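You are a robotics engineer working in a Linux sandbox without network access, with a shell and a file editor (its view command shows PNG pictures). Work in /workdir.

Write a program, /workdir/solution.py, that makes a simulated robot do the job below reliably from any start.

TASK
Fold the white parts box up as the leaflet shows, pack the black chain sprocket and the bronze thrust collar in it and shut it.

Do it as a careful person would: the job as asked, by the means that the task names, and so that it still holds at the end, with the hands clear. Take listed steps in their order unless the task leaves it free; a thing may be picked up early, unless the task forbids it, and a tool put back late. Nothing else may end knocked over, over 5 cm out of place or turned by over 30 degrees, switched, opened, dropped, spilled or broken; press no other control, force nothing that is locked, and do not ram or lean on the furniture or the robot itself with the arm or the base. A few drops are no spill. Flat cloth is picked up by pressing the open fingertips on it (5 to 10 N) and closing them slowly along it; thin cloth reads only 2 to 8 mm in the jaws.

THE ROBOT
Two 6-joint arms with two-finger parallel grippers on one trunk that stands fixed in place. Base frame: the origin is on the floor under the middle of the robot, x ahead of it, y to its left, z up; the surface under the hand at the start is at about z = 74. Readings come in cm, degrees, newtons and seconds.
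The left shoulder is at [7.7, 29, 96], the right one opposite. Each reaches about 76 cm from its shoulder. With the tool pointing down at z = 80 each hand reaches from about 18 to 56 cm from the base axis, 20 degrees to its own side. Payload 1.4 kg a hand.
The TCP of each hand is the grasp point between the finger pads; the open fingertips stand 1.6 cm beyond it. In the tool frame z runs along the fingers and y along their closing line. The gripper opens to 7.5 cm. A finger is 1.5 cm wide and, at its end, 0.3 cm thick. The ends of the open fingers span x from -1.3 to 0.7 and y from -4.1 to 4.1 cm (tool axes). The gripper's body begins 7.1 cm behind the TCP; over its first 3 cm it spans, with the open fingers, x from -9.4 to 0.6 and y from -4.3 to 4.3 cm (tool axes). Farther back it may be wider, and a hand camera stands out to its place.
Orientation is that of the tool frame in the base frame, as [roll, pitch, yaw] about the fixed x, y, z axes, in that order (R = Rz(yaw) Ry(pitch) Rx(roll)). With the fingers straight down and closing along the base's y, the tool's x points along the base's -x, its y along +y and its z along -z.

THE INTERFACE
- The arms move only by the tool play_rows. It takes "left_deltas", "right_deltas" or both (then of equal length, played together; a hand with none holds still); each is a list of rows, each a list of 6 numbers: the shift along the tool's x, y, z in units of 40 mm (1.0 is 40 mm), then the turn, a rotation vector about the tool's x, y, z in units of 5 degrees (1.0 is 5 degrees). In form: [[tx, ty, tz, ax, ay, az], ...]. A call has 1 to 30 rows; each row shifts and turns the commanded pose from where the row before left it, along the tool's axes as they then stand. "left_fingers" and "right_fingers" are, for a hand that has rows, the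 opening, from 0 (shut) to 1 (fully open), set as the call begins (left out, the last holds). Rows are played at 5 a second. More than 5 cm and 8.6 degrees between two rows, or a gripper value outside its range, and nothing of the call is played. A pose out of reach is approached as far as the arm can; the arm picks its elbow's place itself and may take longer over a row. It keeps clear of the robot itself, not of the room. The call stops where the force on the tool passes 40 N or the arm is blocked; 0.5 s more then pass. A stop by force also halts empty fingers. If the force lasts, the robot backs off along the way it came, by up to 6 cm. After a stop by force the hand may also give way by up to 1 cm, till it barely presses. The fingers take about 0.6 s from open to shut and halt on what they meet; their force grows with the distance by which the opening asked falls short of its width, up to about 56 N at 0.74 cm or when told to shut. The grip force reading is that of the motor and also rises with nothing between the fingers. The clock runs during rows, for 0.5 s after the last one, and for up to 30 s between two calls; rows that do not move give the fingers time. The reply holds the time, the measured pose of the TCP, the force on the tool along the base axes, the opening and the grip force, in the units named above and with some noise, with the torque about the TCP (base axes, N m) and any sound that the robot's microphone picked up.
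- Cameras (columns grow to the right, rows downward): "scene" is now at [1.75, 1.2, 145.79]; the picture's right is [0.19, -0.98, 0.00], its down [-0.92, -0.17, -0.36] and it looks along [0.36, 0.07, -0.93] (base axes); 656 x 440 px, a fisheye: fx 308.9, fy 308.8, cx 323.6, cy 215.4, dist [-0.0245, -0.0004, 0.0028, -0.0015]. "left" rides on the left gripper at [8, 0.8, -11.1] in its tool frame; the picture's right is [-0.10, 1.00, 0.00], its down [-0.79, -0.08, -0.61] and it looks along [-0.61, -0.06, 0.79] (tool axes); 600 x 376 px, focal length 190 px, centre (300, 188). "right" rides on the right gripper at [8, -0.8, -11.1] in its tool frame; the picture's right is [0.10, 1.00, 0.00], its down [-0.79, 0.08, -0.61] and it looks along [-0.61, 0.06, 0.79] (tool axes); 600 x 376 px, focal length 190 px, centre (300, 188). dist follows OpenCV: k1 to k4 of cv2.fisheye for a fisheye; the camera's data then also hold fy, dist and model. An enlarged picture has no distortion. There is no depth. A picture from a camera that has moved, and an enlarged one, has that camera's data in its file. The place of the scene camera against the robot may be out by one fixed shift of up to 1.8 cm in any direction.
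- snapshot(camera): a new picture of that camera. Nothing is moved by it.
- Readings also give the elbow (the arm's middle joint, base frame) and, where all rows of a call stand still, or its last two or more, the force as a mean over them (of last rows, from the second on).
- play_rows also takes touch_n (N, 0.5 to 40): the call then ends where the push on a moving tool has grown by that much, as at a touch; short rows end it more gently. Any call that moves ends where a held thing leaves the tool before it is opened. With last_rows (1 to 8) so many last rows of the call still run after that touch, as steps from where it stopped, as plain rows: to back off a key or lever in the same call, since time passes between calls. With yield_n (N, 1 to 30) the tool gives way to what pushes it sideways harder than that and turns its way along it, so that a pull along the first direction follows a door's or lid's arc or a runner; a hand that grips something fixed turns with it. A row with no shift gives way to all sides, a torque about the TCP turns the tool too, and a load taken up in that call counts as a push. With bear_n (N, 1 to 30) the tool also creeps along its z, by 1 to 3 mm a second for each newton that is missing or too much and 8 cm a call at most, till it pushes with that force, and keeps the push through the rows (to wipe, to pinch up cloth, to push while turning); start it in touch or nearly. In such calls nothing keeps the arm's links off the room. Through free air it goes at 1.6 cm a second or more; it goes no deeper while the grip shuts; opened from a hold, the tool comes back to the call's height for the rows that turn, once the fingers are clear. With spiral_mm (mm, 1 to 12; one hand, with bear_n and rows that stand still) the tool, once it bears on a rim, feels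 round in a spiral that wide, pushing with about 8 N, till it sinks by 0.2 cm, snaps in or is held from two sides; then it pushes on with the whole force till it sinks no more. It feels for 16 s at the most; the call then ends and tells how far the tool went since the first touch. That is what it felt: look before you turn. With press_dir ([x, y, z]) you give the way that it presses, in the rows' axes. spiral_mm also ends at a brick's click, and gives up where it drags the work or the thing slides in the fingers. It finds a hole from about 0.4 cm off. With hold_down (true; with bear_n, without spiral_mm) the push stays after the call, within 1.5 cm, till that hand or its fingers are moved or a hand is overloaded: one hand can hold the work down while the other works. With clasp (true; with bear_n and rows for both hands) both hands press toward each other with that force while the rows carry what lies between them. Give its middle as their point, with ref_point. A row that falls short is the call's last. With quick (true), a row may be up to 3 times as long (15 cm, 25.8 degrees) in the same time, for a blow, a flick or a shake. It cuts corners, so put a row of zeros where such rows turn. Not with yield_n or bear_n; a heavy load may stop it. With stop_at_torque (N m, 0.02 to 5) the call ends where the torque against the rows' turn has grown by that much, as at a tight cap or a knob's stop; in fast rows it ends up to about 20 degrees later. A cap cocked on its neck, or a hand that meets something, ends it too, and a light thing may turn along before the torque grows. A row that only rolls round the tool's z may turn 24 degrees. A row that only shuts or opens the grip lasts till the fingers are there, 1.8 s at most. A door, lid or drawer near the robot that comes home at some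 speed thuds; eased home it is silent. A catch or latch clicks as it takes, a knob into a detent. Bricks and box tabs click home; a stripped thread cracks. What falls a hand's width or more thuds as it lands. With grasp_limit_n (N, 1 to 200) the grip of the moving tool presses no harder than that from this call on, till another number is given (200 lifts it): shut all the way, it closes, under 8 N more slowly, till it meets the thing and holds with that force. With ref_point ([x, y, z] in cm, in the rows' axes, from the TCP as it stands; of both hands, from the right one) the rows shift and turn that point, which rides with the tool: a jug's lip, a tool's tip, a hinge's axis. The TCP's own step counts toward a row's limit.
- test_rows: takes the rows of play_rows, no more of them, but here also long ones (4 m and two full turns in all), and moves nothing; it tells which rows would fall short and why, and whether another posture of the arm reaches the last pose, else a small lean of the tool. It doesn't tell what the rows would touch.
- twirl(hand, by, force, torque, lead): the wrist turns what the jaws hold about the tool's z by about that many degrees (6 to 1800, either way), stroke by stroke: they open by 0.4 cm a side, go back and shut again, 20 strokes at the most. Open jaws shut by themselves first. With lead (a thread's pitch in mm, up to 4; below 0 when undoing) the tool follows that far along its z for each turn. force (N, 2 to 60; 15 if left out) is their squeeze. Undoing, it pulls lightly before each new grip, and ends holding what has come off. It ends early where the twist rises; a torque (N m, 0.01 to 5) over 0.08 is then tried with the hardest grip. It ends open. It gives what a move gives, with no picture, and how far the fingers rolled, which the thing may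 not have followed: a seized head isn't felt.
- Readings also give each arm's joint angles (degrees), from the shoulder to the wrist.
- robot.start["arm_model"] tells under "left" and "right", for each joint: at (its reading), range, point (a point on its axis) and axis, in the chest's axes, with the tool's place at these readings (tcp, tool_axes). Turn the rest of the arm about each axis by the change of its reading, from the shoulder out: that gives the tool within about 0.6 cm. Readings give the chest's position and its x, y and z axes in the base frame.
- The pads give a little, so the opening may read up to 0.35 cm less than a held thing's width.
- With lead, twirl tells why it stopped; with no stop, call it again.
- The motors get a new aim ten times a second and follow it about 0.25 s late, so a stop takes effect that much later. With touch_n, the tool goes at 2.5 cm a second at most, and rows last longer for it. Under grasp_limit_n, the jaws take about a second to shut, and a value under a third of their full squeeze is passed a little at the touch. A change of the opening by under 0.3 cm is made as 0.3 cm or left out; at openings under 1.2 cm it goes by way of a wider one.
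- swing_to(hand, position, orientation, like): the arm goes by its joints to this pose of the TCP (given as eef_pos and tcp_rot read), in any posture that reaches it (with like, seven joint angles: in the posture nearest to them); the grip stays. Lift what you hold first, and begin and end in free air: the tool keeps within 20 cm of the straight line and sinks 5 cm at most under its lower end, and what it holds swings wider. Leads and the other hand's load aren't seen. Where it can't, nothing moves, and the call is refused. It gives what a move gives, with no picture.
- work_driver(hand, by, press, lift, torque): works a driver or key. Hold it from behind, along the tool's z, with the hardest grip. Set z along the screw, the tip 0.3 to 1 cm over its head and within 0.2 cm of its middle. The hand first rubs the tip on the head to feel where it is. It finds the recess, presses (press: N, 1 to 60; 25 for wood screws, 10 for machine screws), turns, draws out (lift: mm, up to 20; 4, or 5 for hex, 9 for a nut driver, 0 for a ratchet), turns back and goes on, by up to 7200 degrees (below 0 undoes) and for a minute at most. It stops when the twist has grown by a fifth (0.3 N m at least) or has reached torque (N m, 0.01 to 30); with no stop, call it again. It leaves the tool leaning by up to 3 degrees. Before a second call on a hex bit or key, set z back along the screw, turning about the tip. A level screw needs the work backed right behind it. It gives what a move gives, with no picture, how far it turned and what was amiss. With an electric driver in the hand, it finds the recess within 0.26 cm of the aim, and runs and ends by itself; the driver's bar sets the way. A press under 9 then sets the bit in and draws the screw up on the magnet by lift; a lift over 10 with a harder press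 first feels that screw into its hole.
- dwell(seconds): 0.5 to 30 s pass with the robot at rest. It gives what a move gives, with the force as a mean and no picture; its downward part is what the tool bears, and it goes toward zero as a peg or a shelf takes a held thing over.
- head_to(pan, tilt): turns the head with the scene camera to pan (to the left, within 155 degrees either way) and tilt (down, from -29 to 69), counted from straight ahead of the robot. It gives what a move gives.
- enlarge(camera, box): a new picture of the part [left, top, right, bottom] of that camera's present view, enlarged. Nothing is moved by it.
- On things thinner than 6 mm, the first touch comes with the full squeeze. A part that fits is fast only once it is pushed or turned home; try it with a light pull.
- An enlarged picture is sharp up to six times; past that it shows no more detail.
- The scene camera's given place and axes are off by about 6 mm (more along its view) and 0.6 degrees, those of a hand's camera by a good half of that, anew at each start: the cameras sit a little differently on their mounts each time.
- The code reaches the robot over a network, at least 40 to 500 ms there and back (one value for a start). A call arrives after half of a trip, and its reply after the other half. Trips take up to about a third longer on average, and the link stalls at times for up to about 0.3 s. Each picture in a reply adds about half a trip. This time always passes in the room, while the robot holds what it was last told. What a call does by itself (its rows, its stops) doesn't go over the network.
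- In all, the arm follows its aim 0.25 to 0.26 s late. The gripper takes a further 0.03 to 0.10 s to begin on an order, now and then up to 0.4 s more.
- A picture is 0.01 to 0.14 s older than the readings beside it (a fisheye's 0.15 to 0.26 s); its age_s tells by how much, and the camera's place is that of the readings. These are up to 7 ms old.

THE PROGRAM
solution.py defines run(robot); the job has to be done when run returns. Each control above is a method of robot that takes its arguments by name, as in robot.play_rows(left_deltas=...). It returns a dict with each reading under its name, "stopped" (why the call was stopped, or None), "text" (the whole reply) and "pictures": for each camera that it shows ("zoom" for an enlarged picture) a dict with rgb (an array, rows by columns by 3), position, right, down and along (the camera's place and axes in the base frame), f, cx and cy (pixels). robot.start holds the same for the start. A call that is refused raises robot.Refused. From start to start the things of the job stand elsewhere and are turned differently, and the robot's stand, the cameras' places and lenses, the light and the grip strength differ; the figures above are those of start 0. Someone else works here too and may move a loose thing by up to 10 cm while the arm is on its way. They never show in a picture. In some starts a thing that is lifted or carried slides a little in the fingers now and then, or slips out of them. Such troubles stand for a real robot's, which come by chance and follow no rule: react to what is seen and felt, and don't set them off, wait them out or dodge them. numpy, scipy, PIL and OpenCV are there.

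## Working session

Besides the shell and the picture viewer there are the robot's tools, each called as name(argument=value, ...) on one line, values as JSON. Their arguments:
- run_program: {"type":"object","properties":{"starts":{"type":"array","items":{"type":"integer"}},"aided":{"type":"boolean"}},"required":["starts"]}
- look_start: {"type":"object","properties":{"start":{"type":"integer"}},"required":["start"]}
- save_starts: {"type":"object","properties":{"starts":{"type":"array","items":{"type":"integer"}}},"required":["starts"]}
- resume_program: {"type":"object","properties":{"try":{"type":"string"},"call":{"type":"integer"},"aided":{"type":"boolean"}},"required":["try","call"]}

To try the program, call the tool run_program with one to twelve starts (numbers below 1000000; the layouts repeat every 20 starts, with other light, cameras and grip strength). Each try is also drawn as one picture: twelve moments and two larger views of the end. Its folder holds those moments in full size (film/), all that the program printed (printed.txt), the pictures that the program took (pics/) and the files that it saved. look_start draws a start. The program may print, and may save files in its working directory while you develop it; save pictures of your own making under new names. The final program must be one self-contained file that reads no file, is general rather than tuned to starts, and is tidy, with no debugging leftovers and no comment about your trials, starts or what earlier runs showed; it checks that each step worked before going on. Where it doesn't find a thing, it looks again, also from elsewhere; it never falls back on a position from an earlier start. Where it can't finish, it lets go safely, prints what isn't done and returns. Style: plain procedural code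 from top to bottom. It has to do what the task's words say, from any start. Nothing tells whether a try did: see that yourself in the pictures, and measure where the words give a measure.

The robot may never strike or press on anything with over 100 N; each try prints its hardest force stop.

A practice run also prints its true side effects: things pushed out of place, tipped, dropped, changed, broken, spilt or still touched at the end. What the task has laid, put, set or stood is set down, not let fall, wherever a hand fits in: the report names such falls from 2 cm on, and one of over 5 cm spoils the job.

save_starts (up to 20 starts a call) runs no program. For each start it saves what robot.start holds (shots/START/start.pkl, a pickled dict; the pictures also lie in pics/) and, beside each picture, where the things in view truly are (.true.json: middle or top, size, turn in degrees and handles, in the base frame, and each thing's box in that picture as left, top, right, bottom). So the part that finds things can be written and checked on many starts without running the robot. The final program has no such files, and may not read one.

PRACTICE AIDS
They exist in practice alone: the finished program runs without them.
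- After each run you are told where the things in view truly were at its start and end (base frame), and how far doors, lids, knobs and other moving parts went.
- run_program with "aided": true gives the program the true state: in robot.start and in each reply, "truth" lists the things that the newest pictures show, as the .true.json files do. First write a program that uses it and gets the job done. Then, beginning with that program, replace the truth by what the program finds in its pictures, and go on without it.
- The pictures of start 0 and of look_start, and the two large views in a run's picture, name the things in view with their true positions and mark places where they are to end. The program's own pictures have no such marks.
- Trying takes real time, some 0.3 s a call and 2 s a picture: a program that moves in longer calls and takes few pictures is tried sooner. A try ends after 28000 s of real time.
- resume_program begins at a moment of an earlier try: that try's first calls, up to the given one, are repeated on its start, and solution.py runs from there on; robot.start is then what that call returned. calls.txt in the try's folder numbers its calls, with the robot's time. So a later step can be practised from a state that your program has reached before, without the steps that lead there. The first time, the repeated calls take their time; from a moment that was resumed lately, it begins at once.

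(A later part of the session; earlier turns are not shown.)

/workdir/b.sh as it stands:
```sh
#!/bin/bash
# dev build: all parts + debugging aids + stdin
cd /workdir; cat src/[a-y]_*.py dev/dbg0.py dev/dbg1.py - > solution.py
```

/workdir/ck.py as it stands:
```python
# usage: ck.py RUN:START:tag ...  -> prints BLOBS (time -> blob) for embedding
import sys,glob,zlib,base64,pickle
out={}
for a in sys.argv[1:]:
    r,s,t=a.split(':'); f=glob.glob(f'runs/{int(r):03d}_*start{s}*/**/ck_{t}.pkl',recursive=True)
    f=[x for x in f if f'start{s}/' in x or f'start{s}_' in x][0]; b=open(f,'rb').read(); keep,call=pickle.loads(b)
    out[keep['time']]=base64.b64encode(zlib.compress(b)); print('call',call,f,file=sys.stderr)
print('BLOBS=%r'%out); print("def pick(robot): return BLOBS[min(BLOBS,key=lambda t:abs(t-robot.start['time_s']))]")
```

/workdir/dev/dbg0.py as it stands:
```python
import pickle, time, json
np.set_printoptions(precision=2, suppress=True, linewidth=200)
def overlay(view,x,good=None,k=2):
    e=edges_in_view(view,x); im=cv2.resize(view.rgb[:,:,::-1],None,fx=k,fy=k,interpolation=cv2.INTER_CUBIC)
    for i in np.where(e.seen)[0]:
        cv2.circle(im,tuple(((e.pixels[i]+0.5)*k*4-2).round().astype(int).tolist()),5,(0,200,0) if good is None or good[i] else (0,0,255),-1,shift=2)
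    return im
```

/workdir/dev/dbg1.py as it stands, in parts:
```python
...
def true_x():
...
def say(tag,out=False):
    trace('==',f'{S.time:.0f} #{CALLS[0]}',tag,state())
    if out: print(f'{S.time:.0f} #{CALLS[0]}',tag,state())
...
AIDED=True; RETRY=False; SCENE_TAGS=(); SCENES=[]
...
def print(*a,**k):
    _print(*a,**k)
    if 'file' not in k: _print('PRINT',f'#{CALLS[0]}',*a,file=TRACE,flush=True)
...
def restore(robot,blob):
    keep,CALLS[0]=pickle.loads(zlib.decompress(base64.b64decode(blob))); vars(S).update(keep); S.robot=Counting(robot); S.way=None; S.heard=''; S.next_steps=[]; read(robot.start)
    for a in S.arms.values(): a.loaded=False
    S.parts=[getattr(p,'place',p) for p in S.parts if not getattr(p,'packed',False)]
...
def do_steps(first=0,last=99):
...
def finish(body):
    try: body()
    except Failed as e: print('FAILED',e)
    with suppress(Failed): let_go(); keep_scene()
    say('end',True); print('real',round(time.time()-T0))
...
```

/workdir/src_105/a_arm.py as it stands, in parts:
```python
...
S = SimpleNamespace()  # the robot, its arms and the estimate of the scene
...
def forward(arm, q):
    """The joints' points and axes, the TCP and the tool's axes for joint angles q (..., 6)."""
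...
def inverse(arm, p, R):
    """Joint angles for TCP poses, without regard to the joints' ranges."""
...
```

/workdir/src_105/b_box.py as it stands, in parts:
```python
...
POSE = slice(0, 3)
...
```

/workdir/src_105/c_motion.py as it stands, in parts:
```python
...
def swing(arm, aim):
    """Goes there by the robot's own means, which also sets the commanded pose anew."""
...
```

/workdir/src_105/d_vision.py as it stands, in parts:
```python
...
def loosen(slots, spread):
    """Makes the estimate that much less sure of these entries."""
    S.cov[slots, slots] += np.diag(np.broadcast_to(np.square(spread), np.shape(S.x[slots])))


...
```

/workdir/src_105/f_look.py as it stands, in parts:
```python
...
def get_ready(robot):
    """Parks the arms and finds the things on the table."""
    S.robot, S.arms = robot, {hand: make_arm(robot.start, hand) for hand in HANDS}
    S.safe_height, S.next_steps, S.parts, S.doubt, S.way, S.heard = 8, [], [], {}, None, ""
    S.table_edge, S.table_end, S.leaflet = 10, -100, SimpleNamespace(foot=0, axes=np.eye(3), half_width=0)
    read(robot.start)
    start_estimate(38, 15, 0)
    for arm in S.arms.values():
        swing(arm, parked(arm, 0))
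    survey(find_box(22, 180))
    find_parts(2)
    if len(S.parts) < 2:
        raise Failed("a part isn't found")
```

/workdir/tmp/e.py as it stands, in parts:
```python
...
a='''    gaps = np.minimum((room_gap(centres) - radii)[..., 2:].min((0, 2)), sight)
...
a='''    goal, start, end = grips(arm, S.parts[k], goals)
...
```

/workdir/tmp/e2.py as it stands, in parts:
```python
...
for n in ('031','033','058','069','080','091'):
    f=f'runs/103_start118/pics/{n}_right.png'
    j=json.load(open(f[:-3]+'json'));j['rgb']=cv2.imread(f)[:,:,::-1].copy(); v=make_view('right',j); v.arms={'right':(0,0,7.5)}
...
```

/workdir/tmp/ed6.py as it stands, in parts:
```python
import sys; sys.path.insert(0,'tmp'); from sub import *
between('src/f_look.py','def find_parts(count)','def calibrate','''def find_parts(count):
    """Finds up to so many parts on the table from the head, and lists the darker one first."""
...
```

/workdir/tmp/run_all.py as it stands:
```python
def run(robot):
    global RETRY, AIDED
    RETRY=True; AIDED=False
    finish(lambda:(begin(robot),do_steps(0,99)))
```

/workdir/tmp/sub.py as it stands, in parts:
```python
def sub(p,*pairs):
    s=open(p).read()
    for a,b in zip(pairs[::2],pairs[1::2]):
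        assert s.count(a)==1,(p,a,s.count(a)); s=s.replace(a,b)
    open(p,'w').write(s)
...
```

```bash
cd /workdir && export OMP_NUM_THREADS=1 && python3 - <<'E'
import sys; sys.path.insert(0,'tmp')
from sub import *
sub('src/f_look.py','''    S.table_edge, S.table_end, S.leaflet = 10, -100, SimpleNamespace(foot=0, axes=np.eye(3), half_width=0)
''','''    S.table_edge, S.table_end = 19, -100  # the robot's base plate hides what is nearer from the head
    S.leaflet = SimpleNamespace(foot=0, axes=np.eye(3), half_width=0)
''')
E
cat src/l_lid.py
```

```text
# ---------------------------------------------------------------- shutting the lid

LIFTED = (54, 2, 70)  # the angles of the back wall, the lid and its flap as the lid is held up
PUSH_AT = 6.2  # how far from its hinge the lid is pushed
HOVER = 150  # the lid's slope as its flap is pushed in
WATCH = (-12.5, 10.5)  # from where the other hand watches the lid
# The angles of the back wall and the lid, the tool's lean and its opening.
LID_PATH = ((40, 10, -55, 0), (60, 26, -52, 3.7), (75, 37, -46, OPEN), (92, 47, -42, OPEN), (92, 57, -43, OPEN))


def lid_slope():
    """The lid's angle to the table: 0 where it lies open, 180 where it is shut."""
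    return angle("back") + angle("lid")


def lid_end():
    return on_panel("lid", [0, 27.49, 0], {})[0]


def tilted(way, point, lean):
    """A pose of the hand at the lid, which also leans towards the robot to spare its wrist."""
    return point + 1.2 * pointing(way.heading)[:, 0], leaning(way, lean) @ spin(1, -0.2 - 0.007 * abs(lean))


def by_flap(way, back, lid, flap, radius=2.6):
    """The pose with the fingers along the lid's flap."""
    point = on_panel("flap", [0, 27.49 + radius, 0], {"back": back, "lid": lid, "flap": flap})[0]
    return tilted(way, point, back + lid + flap - 90)


def under_lid(way, end, depth):
    """The pose with the shut fingers that far in under the lid's end."""
    lean = LID_PATH[0][2]
    point, inward = end + 1.8 * slope(way, lean), slope(way, lean - 90)
    return tilted(way, point + inward * min(depth, (point[2] - 1.1) / -inward[2]), lean)


def on_lid(way, back, lid, lean, opening=OPEN):
    """The pose with the inner fingertip on the lid's outer face."""
    point = on_panel("lid", [0, 13.14 + PUSH_AT, -HALF_CARD - 0.15], {"back": back, "lid": lid})[0]
    return tilted(way, point + slope(way, lean) * opening / 2, lean)


def ways_to_shut():
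    ways = []
    for arm, heading, turn in product(S.arms.values(), (0, 180), (0, 20)):
        way = SimpleNamespace(arm=arm, name="lid", heading=heading, out=np.array([0, 1.0, 0]))
        way.front = partial(at_front, 90 - turn * np.cos(np.radians(heading)), u=1.2 * np.cos(np.radians(heading)))
        way.ready = tilted(way, [0, 25, 18], 0)
        poses = [way.ready, by_flap(way, 0, 0, 56), by_flap(way, *LIFTED)]
        poses += [under_lid(way, np.array([0, 26, height]), depth) for height, depth in ((14, -2), (7, -2), (7, 6))]
        poses += [on_lid(way, *state) for state in LID_PATH[::2]] + [on_lid(way, 90, 78, -24), on_lid(way, 90, 90, -12)]
        holder = [way.front(-8, 9)] + [way.front()] * 7 + [way.front(-5.6, 9.5), way.front(-6.4), way.front(*WATCH)]
        way.poses = [(arm, poses, 6), (other(arm), holder, 0)]
        ways.append(way)
    return ways


def lift_lid(way):
    """Lifts the lid by its flap until it stays well clear of the table."""
    arm = way.arm
    for _ in range(3):
        if lid_end()[2] > 4.2 or lid_slope() > 30:
            return
        start = np.array([angle(name) for name in ("back", "lid", "flap")])
        rest = np.array([24, 0, start[2]])
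        S.doubt, S.safe_height = {"back": (0, 39), "lid": (0, 15)}, 16
        move(arm, [by_flap(way, *start, radius) for radius in (7, 2.6)], opening=4)
        move(arm, [by_flap(way, *start)], opening=0, rows=4, grasp_limit_n=30)
        move(arm, [by_flap(way, *x) for x in np.linspace(start, LIFTED, 8)], speed=10)
        move(arm, [by_flap(way, *LIFTED)], rows=HOLD_ROWS)
        move(arm, [by_flap(way, *x) for x in np.linspace(LIFTED, rest, 4)], speed=10)
        move(arm, [by_flap(way, *rest)], opening=4, rows=2)
        move(arm, [by_flap(way, *rest, 7), way.ready])
        expect("back", rest[0])
        look(arm)
    raise Failed("the lid won't stay up")


def inner_tip(way):
    """The tip of the finger that is on the lid, in the tool frame."""
    return TIP - [0, np.sign(way.ready[1][1, 1]) * OPEN / 2, 0]


def turn_lid(way, degrees, rows=6, **options):
    """Turns the hand on the lid about the lid's hinge, to this slope."""
    arm, tip, hinge = way.arm, inner_tip(way), on_panel("lid", [0, 13.14, 0], {})[0]
    point, R = to_box(*pose_at(arm, arm.aim, tip))
    turns = spin(0, np.radians(degrees - way.slope) * np.arange(1, rows + 1) / rows)
    play(arm, aims_for(arm, *to_room(hinge + turns @ (point - hinge), turns @ R), tip), at=tip, **options)
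    way.slope, S.x[SLOT["lid"]] = degrees, np.radians(degrees - angle("back"))


def watch_lid(way, **ranges):
    """Looks at the lid with the other hand's camera, these creases being in doubt. Gives its slope."""
    loosen(POSE, [0.6, 0.6, 0.02])
    view = picture(other(way.arm).hand)
    if not see(view, ranges) or lid_slope() > 161 and parts_inside(view):  # a shut lid has the open box's outline
        raise Failed("the lid isn't seen over the box")
    return lid_slope()


def at_flap(way, degrees):
    """The pose with the other hand's fingertips on the outer face of the flap at this angle."""
    point = on_panel("flap", [0, 27.49 + 3.5, -HALF_CARD], {"flap": degrees})[0]
    return way.front(point[1] - 0.43, point[2] - 0.34)


def swing_lid(way):
    """Pushes the back wall up and the lid over. The outer finger ends behind the wall, as a stop for the box."""
    arm, holder = way.arm, other(way.arm)
    if lid_slope() < 60:
        point, R = under_lid(way, lid_end(), -2)
        move(arm, [(np.r_[point[:2], 16], R), (point, R), under_lid(way, lid_end(), 6)], opening=0)
    S.doubt, S.safe_height = {"back": (0, 90), "lid": (0, 96)}, 20
    for state in LID_PATH:
        move(arm, [on_lid(way, *state)], speed=6, opening=state[3])
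    way.slope = HOVER
    assume(("back", *BACK_EARS, "lid"), [90, 90, 90, state[1]])
    move(holder, [way.front(-7.1, 6.9)], force=[0, 0, 0], rows=2)
    move(holder, [way.front(-12, 8), way.front(*WATCH)])


def push_flap(way, depth):
    """Pushes the flap in over the front wall and holds it so while both hands go down with the lid, then lets go."""
    holder = other(way.arm)
    poses = [at_flap(way, x) for x in arc(min(angle("flap"), 65) - 28, 120 + 16 * depth, 10)]
    move(holder, [way.front(WATCH[0], poses[0][0][2]), poses[0]])
    move(holder, poses[1:], speed=3)
    descent = [to_room(*way.front(depth + np.interp(height, [6, 6.7, 9], [-5.9, -5.4, -5.2]), height))
               for height in np.linspace(poses[-1][0][2], 6, 12)]
    rows = rows_for(holder, aims_for(holder, *map(np.array, zip(*descent))))
    turn_lid(way, 162, len(rows), force=[0, 0, -1], **{holder.hand + "_deltas": rows})
    turn_lid(way, 166, 4, force=[0, 0, -3])
    move(holder, [way.front(-8, 6.6), way.front(-12, 8), way.front(*WATCH)], speed=5)
    turn_lid(way, 169, 3)
    turn_lid(way, HOVER, 10, force=[0, 0, 0])
    assume(["back"], 87)


def tuck_flap(way):
    """Works the flap in behind the front wall. Once it is there, the lid no longer rises with the hand."""
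    depths = [0, 0.3, 0.6]
    for _ in range(12):
        seen = watch_lid(way, lid=(45, 93), flap=(45, 96))
        if seen > 161:
            return
        way.slope = seen
        if abs(seen - HOVER) > 3:
            turn_lid(way, HOVER)
        elif depths:
            push_flap(way, depths.pop(0))
        else:
            break
    raise Failed("the flap doesn't go in")


def press_home(way):
    """Presses the lid down flush with the walls or, if it won't stay so, as far as it goes."""
    arm, tip = way.arm, inner_tip(way)
    turn_lid(way, 181, 10)
    assume(["flap"], 90)
    point, R = to_box(*pose_at(arm, arm.aim, tip))
    for press in (2.5, 12):
        move(arm, [(point, R)], tip, speed=2, force=[0, 0, -press], rows=HOLD_ROWS + 6)
        move(arm, [(point + [0, 0.3, 2.2], R)], tip, speed=2, force=[0, 0, 0], rows=10)
        if watch_lid(way, lid=(69, 96)) > 176.5:
            break
    move(arm, [(point + [0, 2, 8], R)], tip, rows=12)
    if watch_lid(way, lid=(39, 96)) < 174:
        raise Failed("the lid doesn't stay shut")
    S.doubt, S.safe_height = {}, 11


def shut_lid(ways):
    """Shuts the box; the other hand holds it down at first and then tucks the flap in."""
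    mend_ears()
    way = arrive(ways)
    if lid_slope() > 174 and not parts_inside(picture(way.arm.hand)):
        return
    holder = other(way.arm)
    travel(holder, *way.front(-8, 9), 0, alone=False)
    touch_down(holder, way.front(), 12)
    loosen(POSE, [0.3, 0.3, 0.02])
    look(way.arm)
    held_at = where(holder)
    lift_lid(way)
    if where(holder)[2] < held_at[2] - 1:
        raise Failed("the holding hand has slipped off the front wall")
    swing_lid(way)
    flap = angle("flap")
    try:
        tuck_flap(way)
        press_home(way)
    except Failed:
        assume(("flap", *BACK_EARS), [flap, EAR_LEAST[1], EAR_LEAST[1]])  # an ear may have been in the way
        raise
```

View /workdir/runs/105_start126/film.png

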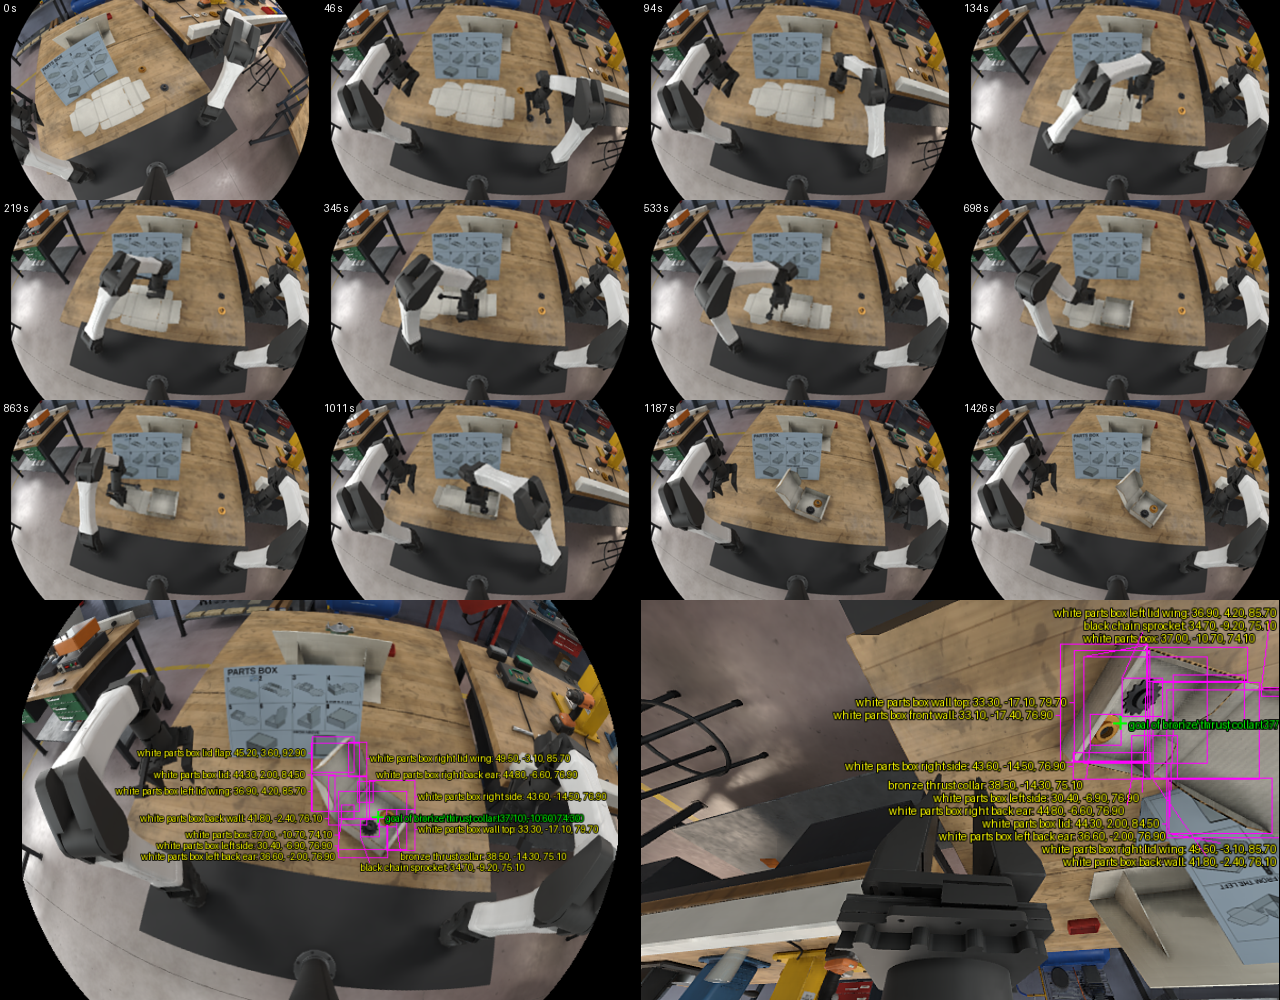

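```bash
cd /workdir && python3 - <<'E'
import cv2,glob,numpy as np
f=sorted(glob.glob('runs/105_start126/pics/*.png'),key=lambda x:int(x.split('/')[-1].split('_')[0]))
print(' '.join(x.split('/')[-1][:-4].replace('_left','l').replace('_right','r').replace('_scene','s') for x in f[-48:]))
E
grep -n "head_to" runs/105_start126/calls.txt | tail -12 | tr '\n' ' '; sed -n '/^def fold_flap/,/^def /p;/^def bend(/,/^def /p' src/g_fold.py; sed -n '/^def mend_ears/,/^def /p' src/*.py
```

```text
436l 438l 444l 448l 459l 473l 486l 498l 509l 511l 521l 532l 546l 550r 551r 553r 556r 579r 580r 582r 585r 607r 608r 611l 617l 625l 634r 647s 649l 654l 662r 674s 676l 681l 689r 701s 703l 708l 716r 728s 730l 735l 743r 745r 757s 759l 764l 772r
3:3 3.7 s head_to 5:5 6.9 s head_to 588:588 1132.1 s head_to 615:615 1187.1 s head_to 642:642 1243.2 s head_to 669:669 1299.0 s head_to 698:698 1361.5 s head_to def fold_flap(ways, least, most=172):
    """Raises a flap off the table and overbends it, at most so far, until it stays at no less than this angle."""
    name, top = ways[0].name, None
    for tilt in (1.2, 3, 0, 4.5) * 4:
        work = arrive(ways)
        start = angle(name)
        if start > least:
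            return
        S.doubt = {name: (0, 120)}
        if start < 13:
            pick_up(work, tilt)
        elif start < 56:
            prise(work, min(most, 122))
        else:
            top = min(top + (least + 5 - start) / KEPT if top else (least + 5) / KEPT, most)
            press_over(work, top)
    raise Failed(f"the {name} won't stay up")
def mend_ears():
    """Turns the back ears in again where they may have opened, as long as the back wall is down."""
    for ear in BACK_EARS:
        if angle(ear) < EAR_LEAST[1] + 1.5 and angle("back") < 30:
            S.doubt = {**S.doubt, ear: (60, 100)}
            fold_ear(ways_to_turn(ear, [at_front(x, u=-4.5 * ear[1]) for x in (70, 90, 110)]))


# The roll (the sum of the angles of the wall top's two creases), the tool's lean, its opening and its push.
ROLL_PATH = ((45, -40, 5, 0), (70, -40, 5.6, 1.5), (95, -35, 6, 3), (115, -28, 5.8, 4), (130, -20, 5.2, 5),
             (140, -14, 4.6, 5), (150, -8, 3.6, 5))
PLATE = np.array([-8, 0, -6])  # where the gripper's base meets a wall that stands between the fingers


def rocked(way, lean, roll):
```

```bash
cd /workdir && cat > tmp/sheet.py <<'E'
import cv2,glob,numpy as np,sys
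d=sys.argv[1]; ims=[]
for n in sys.argv[2:]:
    f=glob.glob(f'runs/{d}/pics/{int(n):03d}_*.png')[0]; im=cv2.resize(cv2.imread(f),(540,338)); cv2.putText(im,f.split('/')[-1],(4,16),0,.6,(0,0,255),2); ims.append(im)
ims+=[ims[0]*0]*(-len(ims)%3); cv2.imwrite('tmp/a.png',np.vstack([np.hstack(ims[i:i+3]) for i in range(0,len(ims),3)]))
E
python3 tmp/sheet.py 105_start126 611 617 625 634 654 662 689 743 772
```

```text
(no output)
```

View /workdir/tmp/a.png

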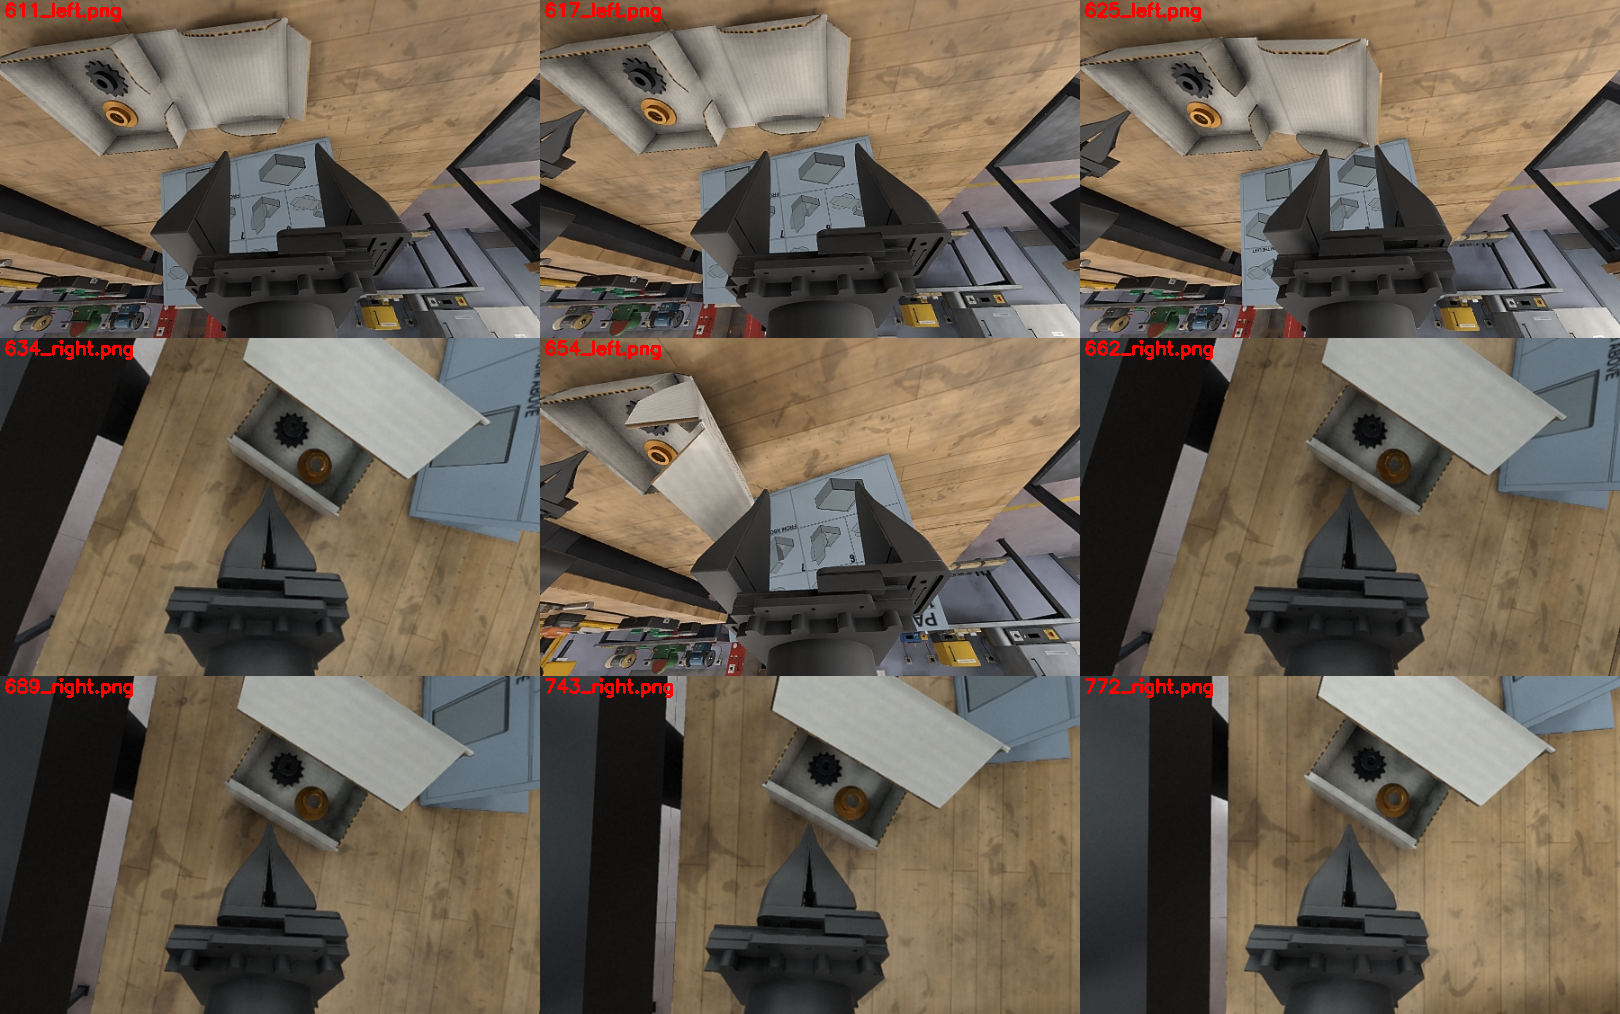

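```bash
cd /workdir && cat src_105/[a-y]_*.py dev/dbg0.py dev/dbg1.py tmp/run_all.py > solution.py; tail -22 dev/dbg1.py; cat tr.sh
```

```text
        p, R = forward(arm, arm.q)[2:]
        swing(arm, inverse(arm, p + [0, 0, 1], R))
    S.robot.snapshot(camera='scene'); read(S.robot.dwell(seconds=0.5)); S.x[:17] = true_x()[:17]
def do_steps(first=0,last=99):
    steps=list_steps()
    try:
        for k,(_,do,ways,*goal) in enumerate(steps):
            if first<=k<last:
                S.next_steps=[step[2] for step in steps[k+1:] if step[2]]
                if RETRY: attempt(do,ways,*goal)
                else: do(ways,*goal)
                S.next_steps=[]
                if k+1 in SCENE_TAGS: keep_scene()
                checkpoint(str(k+1))
    finally: savelog()

def finish(body):
    try: body()
    except Failed as e: print('FAILED',e)
    with suppress(Failed): let_go(); keep_scene()
    say('end',True); print('real',round(time.time()-T0))
T0=time.time()
#!/bin/bash
# tr.sh RUN START FROM TO  : trace lines between call numbers
awk -v a=$3 -v b=$4 '{ if (match($0,/#[0-9]+/)) n=substr($0,RSTART+1,RLENGTH-1)+0; if (n>=a && n<=b) print }' runs/$(printf %03d $1)_start$2/trace.txt | sed 's/  */ /g; s/\[ /[/g; s/ \]/]/g; s/\. / /g; s/\.\]/]/g' | cut -c1-${5:-170}
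```

run_program(starts=[126], aided=true)

```text
start 126: the program ran to its end; ended at 1202 s after 616 calls; force stops 0; side effects: none; picture: runs/106_start126/film.png
truly, at the start (base frame, cm): white parts box middle [39.1, 4.6, 74.1], turned 0.0 degrees; black chain sprocket middle [34.1, -24.8, 74.8], turned -45.0 degrees; white parts box inside top [39.1, 4.8, 74.3], turned 0.0 degrees; bronze thrust collar middle [52.1, -18.4, 74.8], turned 160.0 degrees; white parts box lid flap middle [39.2, 34.4, 74.1], turned to 0.0 degrees (shut 90.0, open 0.0); white parts box left lid wing middle [29.9, 25.3, 74.1], turned to 0.0 degrees (shut 90.0, open 0.0); white parts box lid middle [39.2, 24.9, 74.1], turned to 0.0 degrees (shut 90.0, open 0.0); white parts box right lid wing middle [48.5, 25.2, 74.1], turned to 0.0 degrees (shut 90.0, open 0.0); white parts box back wall middle [39.1, 15.0, 74.1], turned to -0.0 degrees (shut 90.0, open 0.0); white parts box left back ear middle [28.7, 14.9, 74.1], turned to 0.0 degrees (shut 90.0, open 0.0); white parts box right back ear middle [49.5, 14.8, 74.1], turned to 0.0 degrees (shut 90.0, open 0.0); box leaflet middle [64.4, 18.3, 87.3], turned -83.0 degrees
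truly, at the end (base frame, cm): white parts box middle [37.5, 3.0, 74.1], turned -9.0 degrees; black chain sprocket middle [34.2, 3.5, 75.1], turned 25.0 degrees; white parts box inside top [37.6, 3.2, 74.3], turned -9.0 degrees; bronze thrust collar middle [40.1, 0.2, 75.1], turned -132.0 degrees; white parts box left back ear middle [34.0, 11.0, 76.9], turned to 89.5 degrees (shut 90.0, open 0.0); white parts box back wall middle [38.7, 10.7, 76.9], turned to 87.8 degrees (shut 90.0, open 0.0); white parts box right back ear middle [43.3, 9.6, 76.9], turned to 89.5 degrees (shut 90.0, open 0.0); white parts box left lid wing middle [30.4, 4.6, 77.2], turned to 88.6 degrees (shut 90.0, open 0.0); white parts box wall top middle [36.4, -4.2, 79.7], turned to 87.2 degrees (shut 90.0, open 0.0); white parts box left side middle [30.0, 4.2, 76.9], turned to 89.7 degrees (shut 90.0, open 0.0); white parts box lid middle [37.6, 3.7, 79.3], turned to 94.8 degrees (shut 90.0, open 0.0); white parts box front wall middle [36.3, -4.6, 76.9], turned to 89.5 degrees (shut 90.0, open 0.0); white parts box inner wall middle [36.5, -3.9, 77.0], turned to 92.1 degrees (shut 90.0, open 0.0); white parts box lid flap middle [36.5, -3.4, 76.7], turned to 85.0 degrees (shut 90.0, open 0.0); box leaflet middle [64.4, 18.3, 87.3], turned -83.0 degrees; white parts box right lid wing middle [44.7, 2.4, 77.2], turned to 91.7 degrees (shut 90.0, open 0.0)
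truly, parts that move: white parts box lid flap turns from 90 (shut) to 0 (open) degrees: 0 at the start, 0 to 112.4 on the way, 85 at the end; white parts box left lid wing turns from 90 (shut) to 0 (open) degrees: 0 at the start, 0 to 153.3 on the way, 88.6 at the end; white parts box lid turns from 90 (shut) to 0 (open) degrees: 0 at the start, -0.3 to 94.8 on the way, 94.8 at the end; white parts box right lid wing turns from 90 (shut) to 0 (open) degrees: 0 at the start, 0 to 158.5 on the way, 91.7 at the end; white parts box back wall turns from 90 (shut) to 0 (open) degrees: -0 at the start, -2 to 90.5 on the way, 87.8 at the end; white parts box left back ear turns from 90 (shut) to 0 (open) degrees: 0 at the start, 0 to 151.1 on the way, 89.5 at the end; white parts box right back ear turns from 90 (shut) to 0 (open) degrees: 0 at the start, -2.3 to 144.9 on the way, 89.5 at the end; white parts box left side turns from 90 (shut) to 0 (open) degrees: -0 at the start, -0 to 131 on the way, 89.7 at the end
1201 #616 end front=90 top=87 inner=92 back=88 lid=95 flap=85 s-=90 w-=89 e-+=90 w+=92 e++=90 B[37.5, 3.0, 74.1],-9,0
real 1339
```

```bash
cd /workdir && grep -n "snapshot" runs/105_start126/calls.txt | awk '{print $1}' | cut -d: -f1 | tr '\n' ' ' | tail -c 420; echo; ls runs/105_start126/pics | grep png | sort -n | tail -85 | head -62 | sed 's/_left.png/l/;s/_right.png/r/;s/_scene.png/s/' | tr '\n' ' '; echo; for r in runs/098_start* runs/106_start126; do echo "$r $(grep 'CHECKPOINT' $r/trace.txt | grep -E 'CHECKPOINT (9|10|11|12) ' | grep -oE 'w[-+]=[0-9]+' | tr '\n' ' ')"; done
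```

```text
4 6 8 10 12 14 17 19 21 23 26 29 51 54 76 83 85 97 99 111 125 139 150 152 158 160 171 184 197 208 211 227 230 236 240 256 259 275 277 292 295 298 335 347 361 375 386 388 394 397 408 421 434 445 456 458 467 478 491 495 496 498 501 523 524 526 529 551 552 555 560 568 577 589 591 596 604 616 618 623 631 643 645 650 658 670 672 677 685 687 699 701 706 714 
027r 031r 034r 062r 066r 094l 102l 105l 119l 122l 136l 152l 168l 181l 183l 189l 192l 204l 218l 233l 245l 248r 266r 269l 276l 280r 298r 301l 319l 321l 337l 340r 343l 382l 395l 410l 425l 436l 438l 444l 448l 459l 473l 486l 498l 509l 511l 521l 532l 546l 550r 551r 553r 556r 579r 580r 582r 585r 607r 608r 611l 617l 
runs/098_start100 w+=92 w-=91 w+=91 w-=91 w+=91 w-=91 
runs/098_start101 w+=94 w-=90 w+=94 w-=90 w+=94 w-=90 
runs/098_start103 w+=91 w-=90 w+=91 w-=90 w+=91 w-=90 
runs/098_start106 w+=92 w-=90 w+=92 w-=90 w+=92 w-=90 w+=92 
runs/098_start107 w+=92 w-=89 w+=92 w-=89 w+=92 w-=89 
runs/098_start108 w+=93 w-=88 w+=92 w-=88 w+=92 w-=88 
runs/098_start109 w+=91 w-=90 w+=91 w-=89 w+=91 w-=89 w+=91 
runs/098_start39 w+=96 w-=90 w+=96 w-=90 w+=96 w-=90 w+=96 
runs/098_start57 w+=90 w-=89 w+=90 w-=89 w+=90 w-=89 w+=90 
runs/098_start59 w+=93 w-=92 w+=92 w-=92 w+=92 w-=92 
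runs/098_start62 w+=94 w-=94 w+=94 w-=94 w+=94 w-=94 w+=94 
runs/098_start64 w+=93 w-=92 w+=93 w-=92 w+=93 w-=92 
runs/106_start126 w+=93 w-=90 w+=92 w-=90 w+=92 w-=90 
```

```bash
cd /workdir && cat > solution.py <<'E'
def run(robot):
    for c in ('left','scene'):
        r=robot.snapshot(camera=c)
        print(c,{t['name'][16:]:t.get('now') for t in r['truth'] if 'now' in t})
E
python3 tmp/sheet.py 105_start126 448 459 473 486 498 509 511 532 546; sed -n '/^def press_over/,/^def /p;/^def expect/,/^def /p;/^def look(/,/^def /p;/^def arrive/,/^def /p' src/*.py
```

```text
def arrive(ways):
    """The way to do a step, with its hand over its place and the box seen from there."""
    for least in (0.45, 0.25, 0):
        last = S.way if S.doubt and any(way is S.way for way in ways) else None
        S.way = way = last or station(ways)
        travel(way.arm, *way.ready, OPEN)
        look(way.arm)
        if margins(way, S.x[None, POSE])[0] > least or angle("back") > 40:
            return way
    raise Failed("the box doesn't stay within reach")


# ---------------------------------------------------------------- looking about

HEAD_POSES = ((10, 62), (-10, 55), (30, 68))  # pan and tilt


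def picture(camera):
def look(arm):
    """Finds the box and the angles of the creases in doubt with this hand's camera, if need be from higher up."""
    aim, seen = arm.aim, see(picture(arm.hand), S.doubt)
    if not seen:
        rise(arm, pose_at(arm, aim)[0][2] - TABLE + 6)
        seen = see(picture(arm.hand), S.doubt)
        glide(arm, aim)
    if not seen:
        raise Failed("the box isn't seen")
    S.doubt = {}


def calibrate(arm):
def expect(name, degrees):
    """Notes about where a crease should now rest, and that the box may have shifted."""
    assume([name], degrees)
    loosen(POSE, [0.75, 0.75, 0.03])


def leaning(work, lean):
def press_over(work, top):
    """Pins the blank with one fingertip, closes the other over a standing flap and holds it bent."""
    arm = work.arm
    inside = min(OPEN - 1.2 - work.length * np.cos(np.radians(angle(work.name))), 4.5)
    pin(work, inside, 0, 16)
    for degrees, lean, rows in ((90, 15, 3), (122, 32, 3), (top, 32, 30), (122, 32, 3), (70, 10, 3)):
        a, b = np.radians([degrees, lean])
        gap = inside * np.cos(b) + work.length * np.cos(a - b)
        if degrees > 90 + lean:
            gap = (inside * np.sin(a) + HALF_CARD * (1 + np.cos(a))) / np.sin(a - b)
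        move(arm, [pinned(work, inside, lean, gap)], opening=gap - 0.2, rows=rows, grasp_limit_n=30)
    move(arm, [pinned(work, inside, 10, gap, 0.5), pinned(work, inside, 0, gap, 6)], force=[0, 0, 0])
    expect(work.name, KEPT * top)


def fold_flap(ways, least, most=172):
```

resume_program(try="105_start126", call=456, aided=true)

```text
start 126: the program ran to its end; ended at 898 s after 2 calls; force stops 0; side effects: none; picture: runs/107_start126/film.png
truly, at the start (base frame, cm): white parts box middle [39.1, 4.6, 74.1], turned 0.0 degrees; black chain sprocket middle [34.1, -24.8, 74.8], turned -45.0 degrees; white parts box inside top [39.1, 4.8, 74.3], turned 0.0 degrees; bronze thrust collar middle [52.1, -18.4, 74.8], turned 160.0 degrees; white parts box lid flap middle [39.2, 34.4, 74.1], turned to 0.0 degrees (shut 90.0, open 0.0); white parts box left lid wing middle [29.9, 25.3, 74.1], turned to 0.0 degrees (shut 90.0, open 0.0); white parts box lid middle [39.2, 24.9, 74.1], turned to 0.0 degrees (shut 90.0, open 0.0); white parts box right lid wing middle [48.5, 25.2, 74.1], turned to 0.0 degrees (shut 90.0, open 0.0); white parts box back wall middle [39.1, 15.0, 74.1], turned to -0.0 degrees (shut 90.0, open 0.0); white parts box left back ear middle [28.7, 14.9, 74.1], turned to 0.0 degrees (shut 90.0, open 0.0); white parts box right back ear middle [49.5, 14.8, 74.1], turned to 0.0 degrees (shut 90.0, open 0.0); box leaflet middle [64.4, 18.3, 87.3], turned -83.0 degrees
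truly, at the end (base frame, cm): white parts box middle [38.0, 3.9, 74.2], turned -3.0 degrees; black chain sprocket middle [50.6, -32.9, 74.8], turned -59.0 degrees; white parts box inside top [38.0, 4.1, 74.3], turned -3.0 degrees; bronze thrust collar middle [40.0, -32.5, 74.8], turned 142.0 degrees; white parts box left lid wing middle [31.7, 24.9, 76.3], turned to 88.4 degrees (shut 90.0, open 0.0); white parts box lid middle [39.0, 24.2, 74.1], turned to 0.0 degrees (shut 90.0, open 0.0); white parts box lid flap middle [39.4, 33.6, 74.2], turned to 0.5 degrees (shut 90.0, open 0.0); white parts box left back ear middle [33.7, 11.5, 76.8], turned to 88.2 degrees (shut 90.0, open 0.0); white parts box back wall middle [38.5, 14.3, 74.2], turned to -0.0 degrees (shut 90.0, open 0.0); white parts box right lid wing middle [46.0, 24.2, 76.3], turned to 93.5 degrees (shut 90.0, open 0.0); white parts box right back ear middle [43.1, 11.2, 76.9], turned to 85.5 degrees (shut 90.0, open 0.0); white parts box left side middle [30.5, 4.3, 76.9], turned to 91.3 degrees (shut 90.0, open 0.0); white parts box right side middle [45.6, 3.6, 76.9], turned to 90.6 degrees (shut 90.0, open 0.0); white parts box wall top middle [37.7, -3.4, 79.7], turned to 82.3 degrees (shut 90.0, open 0.0); white parts box inner wall middle [37.7, -3.1, 77.0], turned to 96.9 degrees (shut 90.0, open 0.0); box leaflet middle [64.4, 18.3, 87.3], turned -83.0 degrees
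truly, parts that move: white parts box lid flap turns from 90 (shut) to 0 (open) degrees: 0 at the start, 0 to 0.5 on the way, 0.5 at the end; white parts box left lid wing turns from 90 (shut) to 0 (open) degrees: 0 at the start, 0 to 151 on the way, 88.4 at the end; white parts box lid turns from 90 (shut) to 0 (open) degrees: 0 at the start, -0.1 to 1.8 on the way, 0 at the end; white parts box right lid wing turns from 90 (shut) to 0 (open) degrees: 0 at the start, 0 to 160 on the way, 93.5 at the end; white parts box back wall turns from 90 (shut) to 0 (open) degrees: -0 at the start, -2.5 to 1.7 on the way, -0 at the end; white parts box left back ear turns from 90 (shut) to 0 (open) degrees: 0 at the start, 0 to 151.2 on the way, 88.2 at the end; white parts box right back ear turns from 90 (shut) to 0 (open) degrees: 0 at the start, 0 to 145.8 on the way, 85.5 at the end; white parts box left side turns from 90 (shut) to 0 (open) degrees: -0 at the start, -0 to 132.4 on the way, 91.3 at the end
left {'left lid wing': 88.4, 'lid': 0.0, 'lid flap': 0.5, 'left back ear': 88.2, 'back wall': -0.0, 'right lid wing': 93.5, 'right back ear': 85.5, 'left side': 91.3, 'right side': 90.6, 'left front ear': 89.6, 'wall top': 82.3, 'inner wall': 96.9}
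scene {'left lid wing': 88.4, 'lid': 0.0, 'lid flap': 0.5, 'left back ear': 88.2, 'back wall': -0.0, 'right lid wing': 93.5, 'right back ear': 85.5, 'left side': 91.3, 'right side': 90.6, 'left front ear': 89.6, 'wall top': 82.3, 'inner wall': 96.9}
```

View /workdir/tmp/a.png

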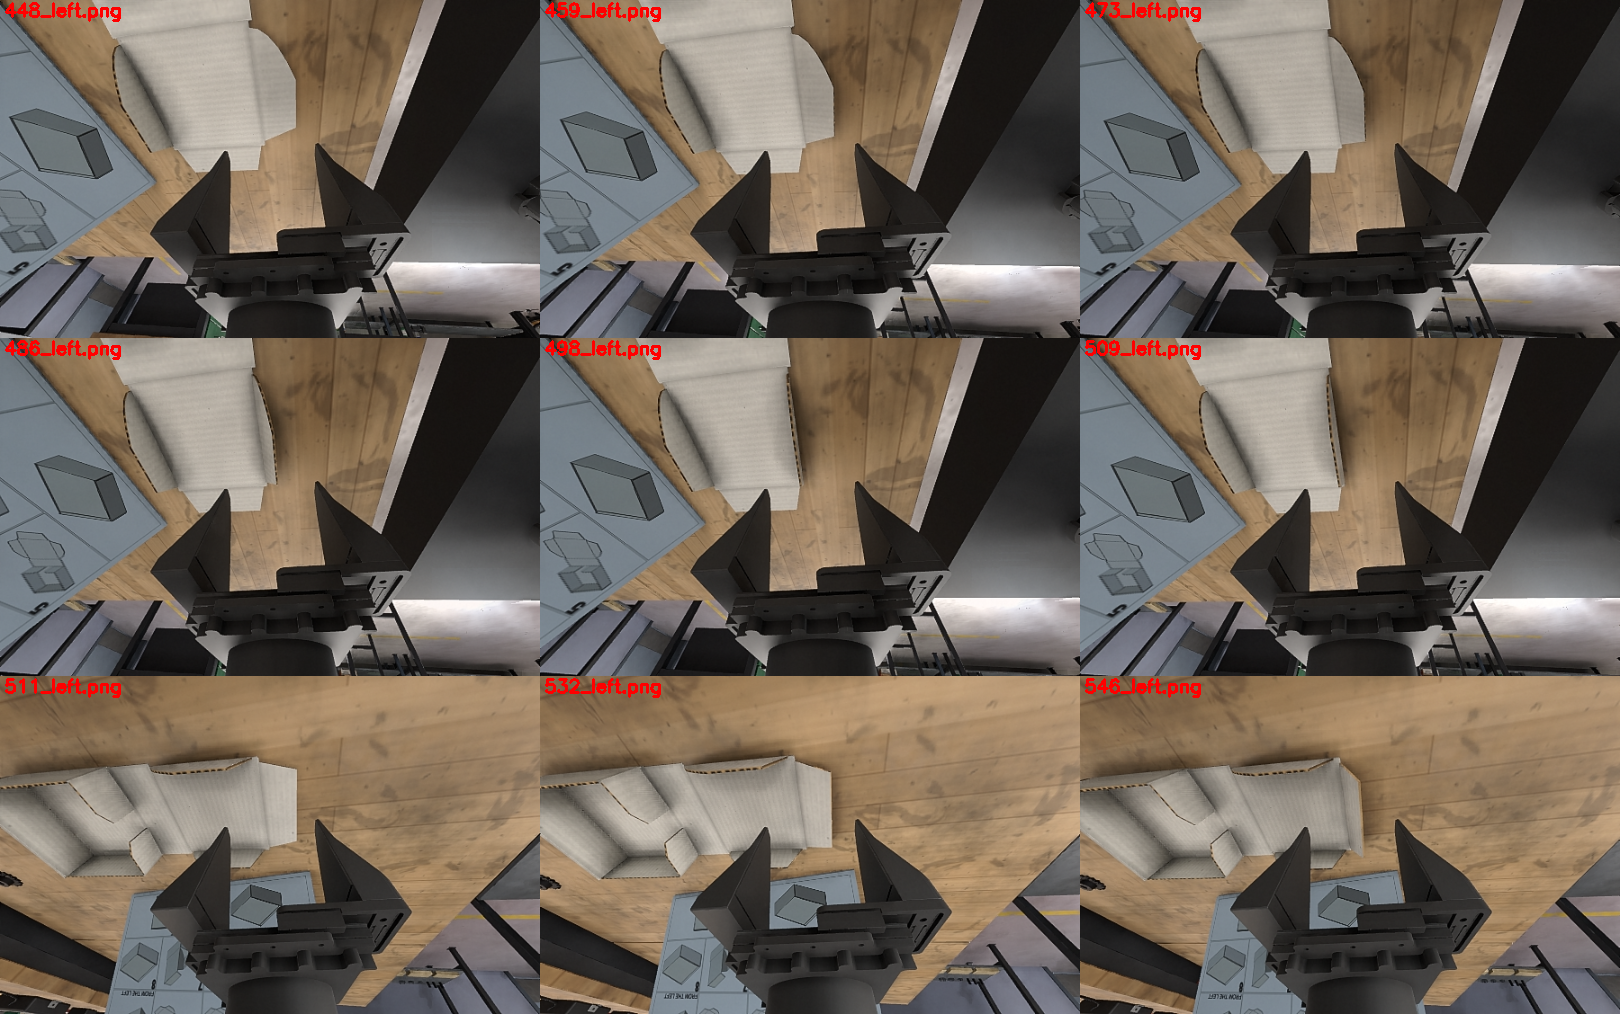

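```bash
cd /workdir && grep -n -B3 -A6 "^def do_steps" dev/dbg1.py | head -8; sed -n '/^def restore/,/^def do_steps/p' dev/dbg1.py | head -30; (python3 ck.py 106:126:12; cat <<'E'
RETRY=False; AIDED=False
def run(robot):
    def body():
        restore(robot,pick(robot)); CALLS[0]=552
        for a in S.arms.values(): a.aim=a.sent=a.q; a.force=np.zeros(3); a.lag=0*a.lag
        a=S.arms['right']; p,R=forward(a,a.q)[2:]; swing(a,inverse(a,p+[0,0,1],R))
        S.robot.snapshot(camera='scene'); x=true_x(); S.x[:17]=x[:17]; loosen(POSE,[1,1,.03]); say('begin',True)
        do_steps(12)
    finish(body)
E
) | ./b.sh
```

```text
105-        p, R = forward(arm, arm.q)[2:]
106-        swing(arm, inverse(arm, p + [0, 0, 1], R))
107-    S.robot.snapshot(camera='scene'); read(S.robot.dwell(seconds=0.5)); S.x[:17] = true_x()[:17]
108:def do_steps(first=0,last=99):
109-    steps=list_steps()
110-    try:
111-        for k,(_,do,ways,*goal) in enumerate(steps):
112-            if first<=k<last:
def restore(robot,blob):
    keep,CALLS[0]=pickle.loads(zlib.decompress(base64.b64decode(blob))); vars(S).update(keep); S.robot=Counting(robot); S.way=None; S.heard=''; S.next_steps=[]; read(robot.start)
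    for a in S.arms.values(): a.loaded=False
    S.parts=[getattr(p,'place',p) for p in S.parts if not getattr(p,'packed',False)]
def begin(robot):
    global T0; T0=time.time()
    try:
        get_ready(Counting(robot))
        for arm in S.arms.values(): attempt(calibrate,arm)
        P=[S.truth[k]['centre'][:2] for k in ('black chain sprocket','bronze thrust collar') if k in getattr(S,'truth',{})]
        trace('room',S.table_edge,S.table_end,S.leaflet.foot,S.leaflet.half_width,S.leaflet.axes[:,0],S.parts,P)
        for h in HANDS: trace("mount",S.x[MOUNT[h]][6:9],np.degrees(S.x[MOUNT[h]][9:]),np.degrees(S.x[MOUNT[h]][:6]))
        attempt(put_aside); trace('parts',S.parts); checkpoint('0')
    finally: savelog()
def resync(robot, blob, call):
    restore(robot, blob); CALLS[0] = call; S.next_steps=[]
    read(robot.start)
    for arm in S.arms.values():
        p, R = forward(arm, arm.q)[2:]
        swing(arm, inverse(arm, p + [0, 0, 1], R))
    S.robot.snapshot(camera='scene'); read(S.robot.dwell(seconds=0.5)); S.x[:17] = true_x()[:17]
def do_steps(first=0,last=99):call 564 runs/106_start126/ck_12.pkl
```

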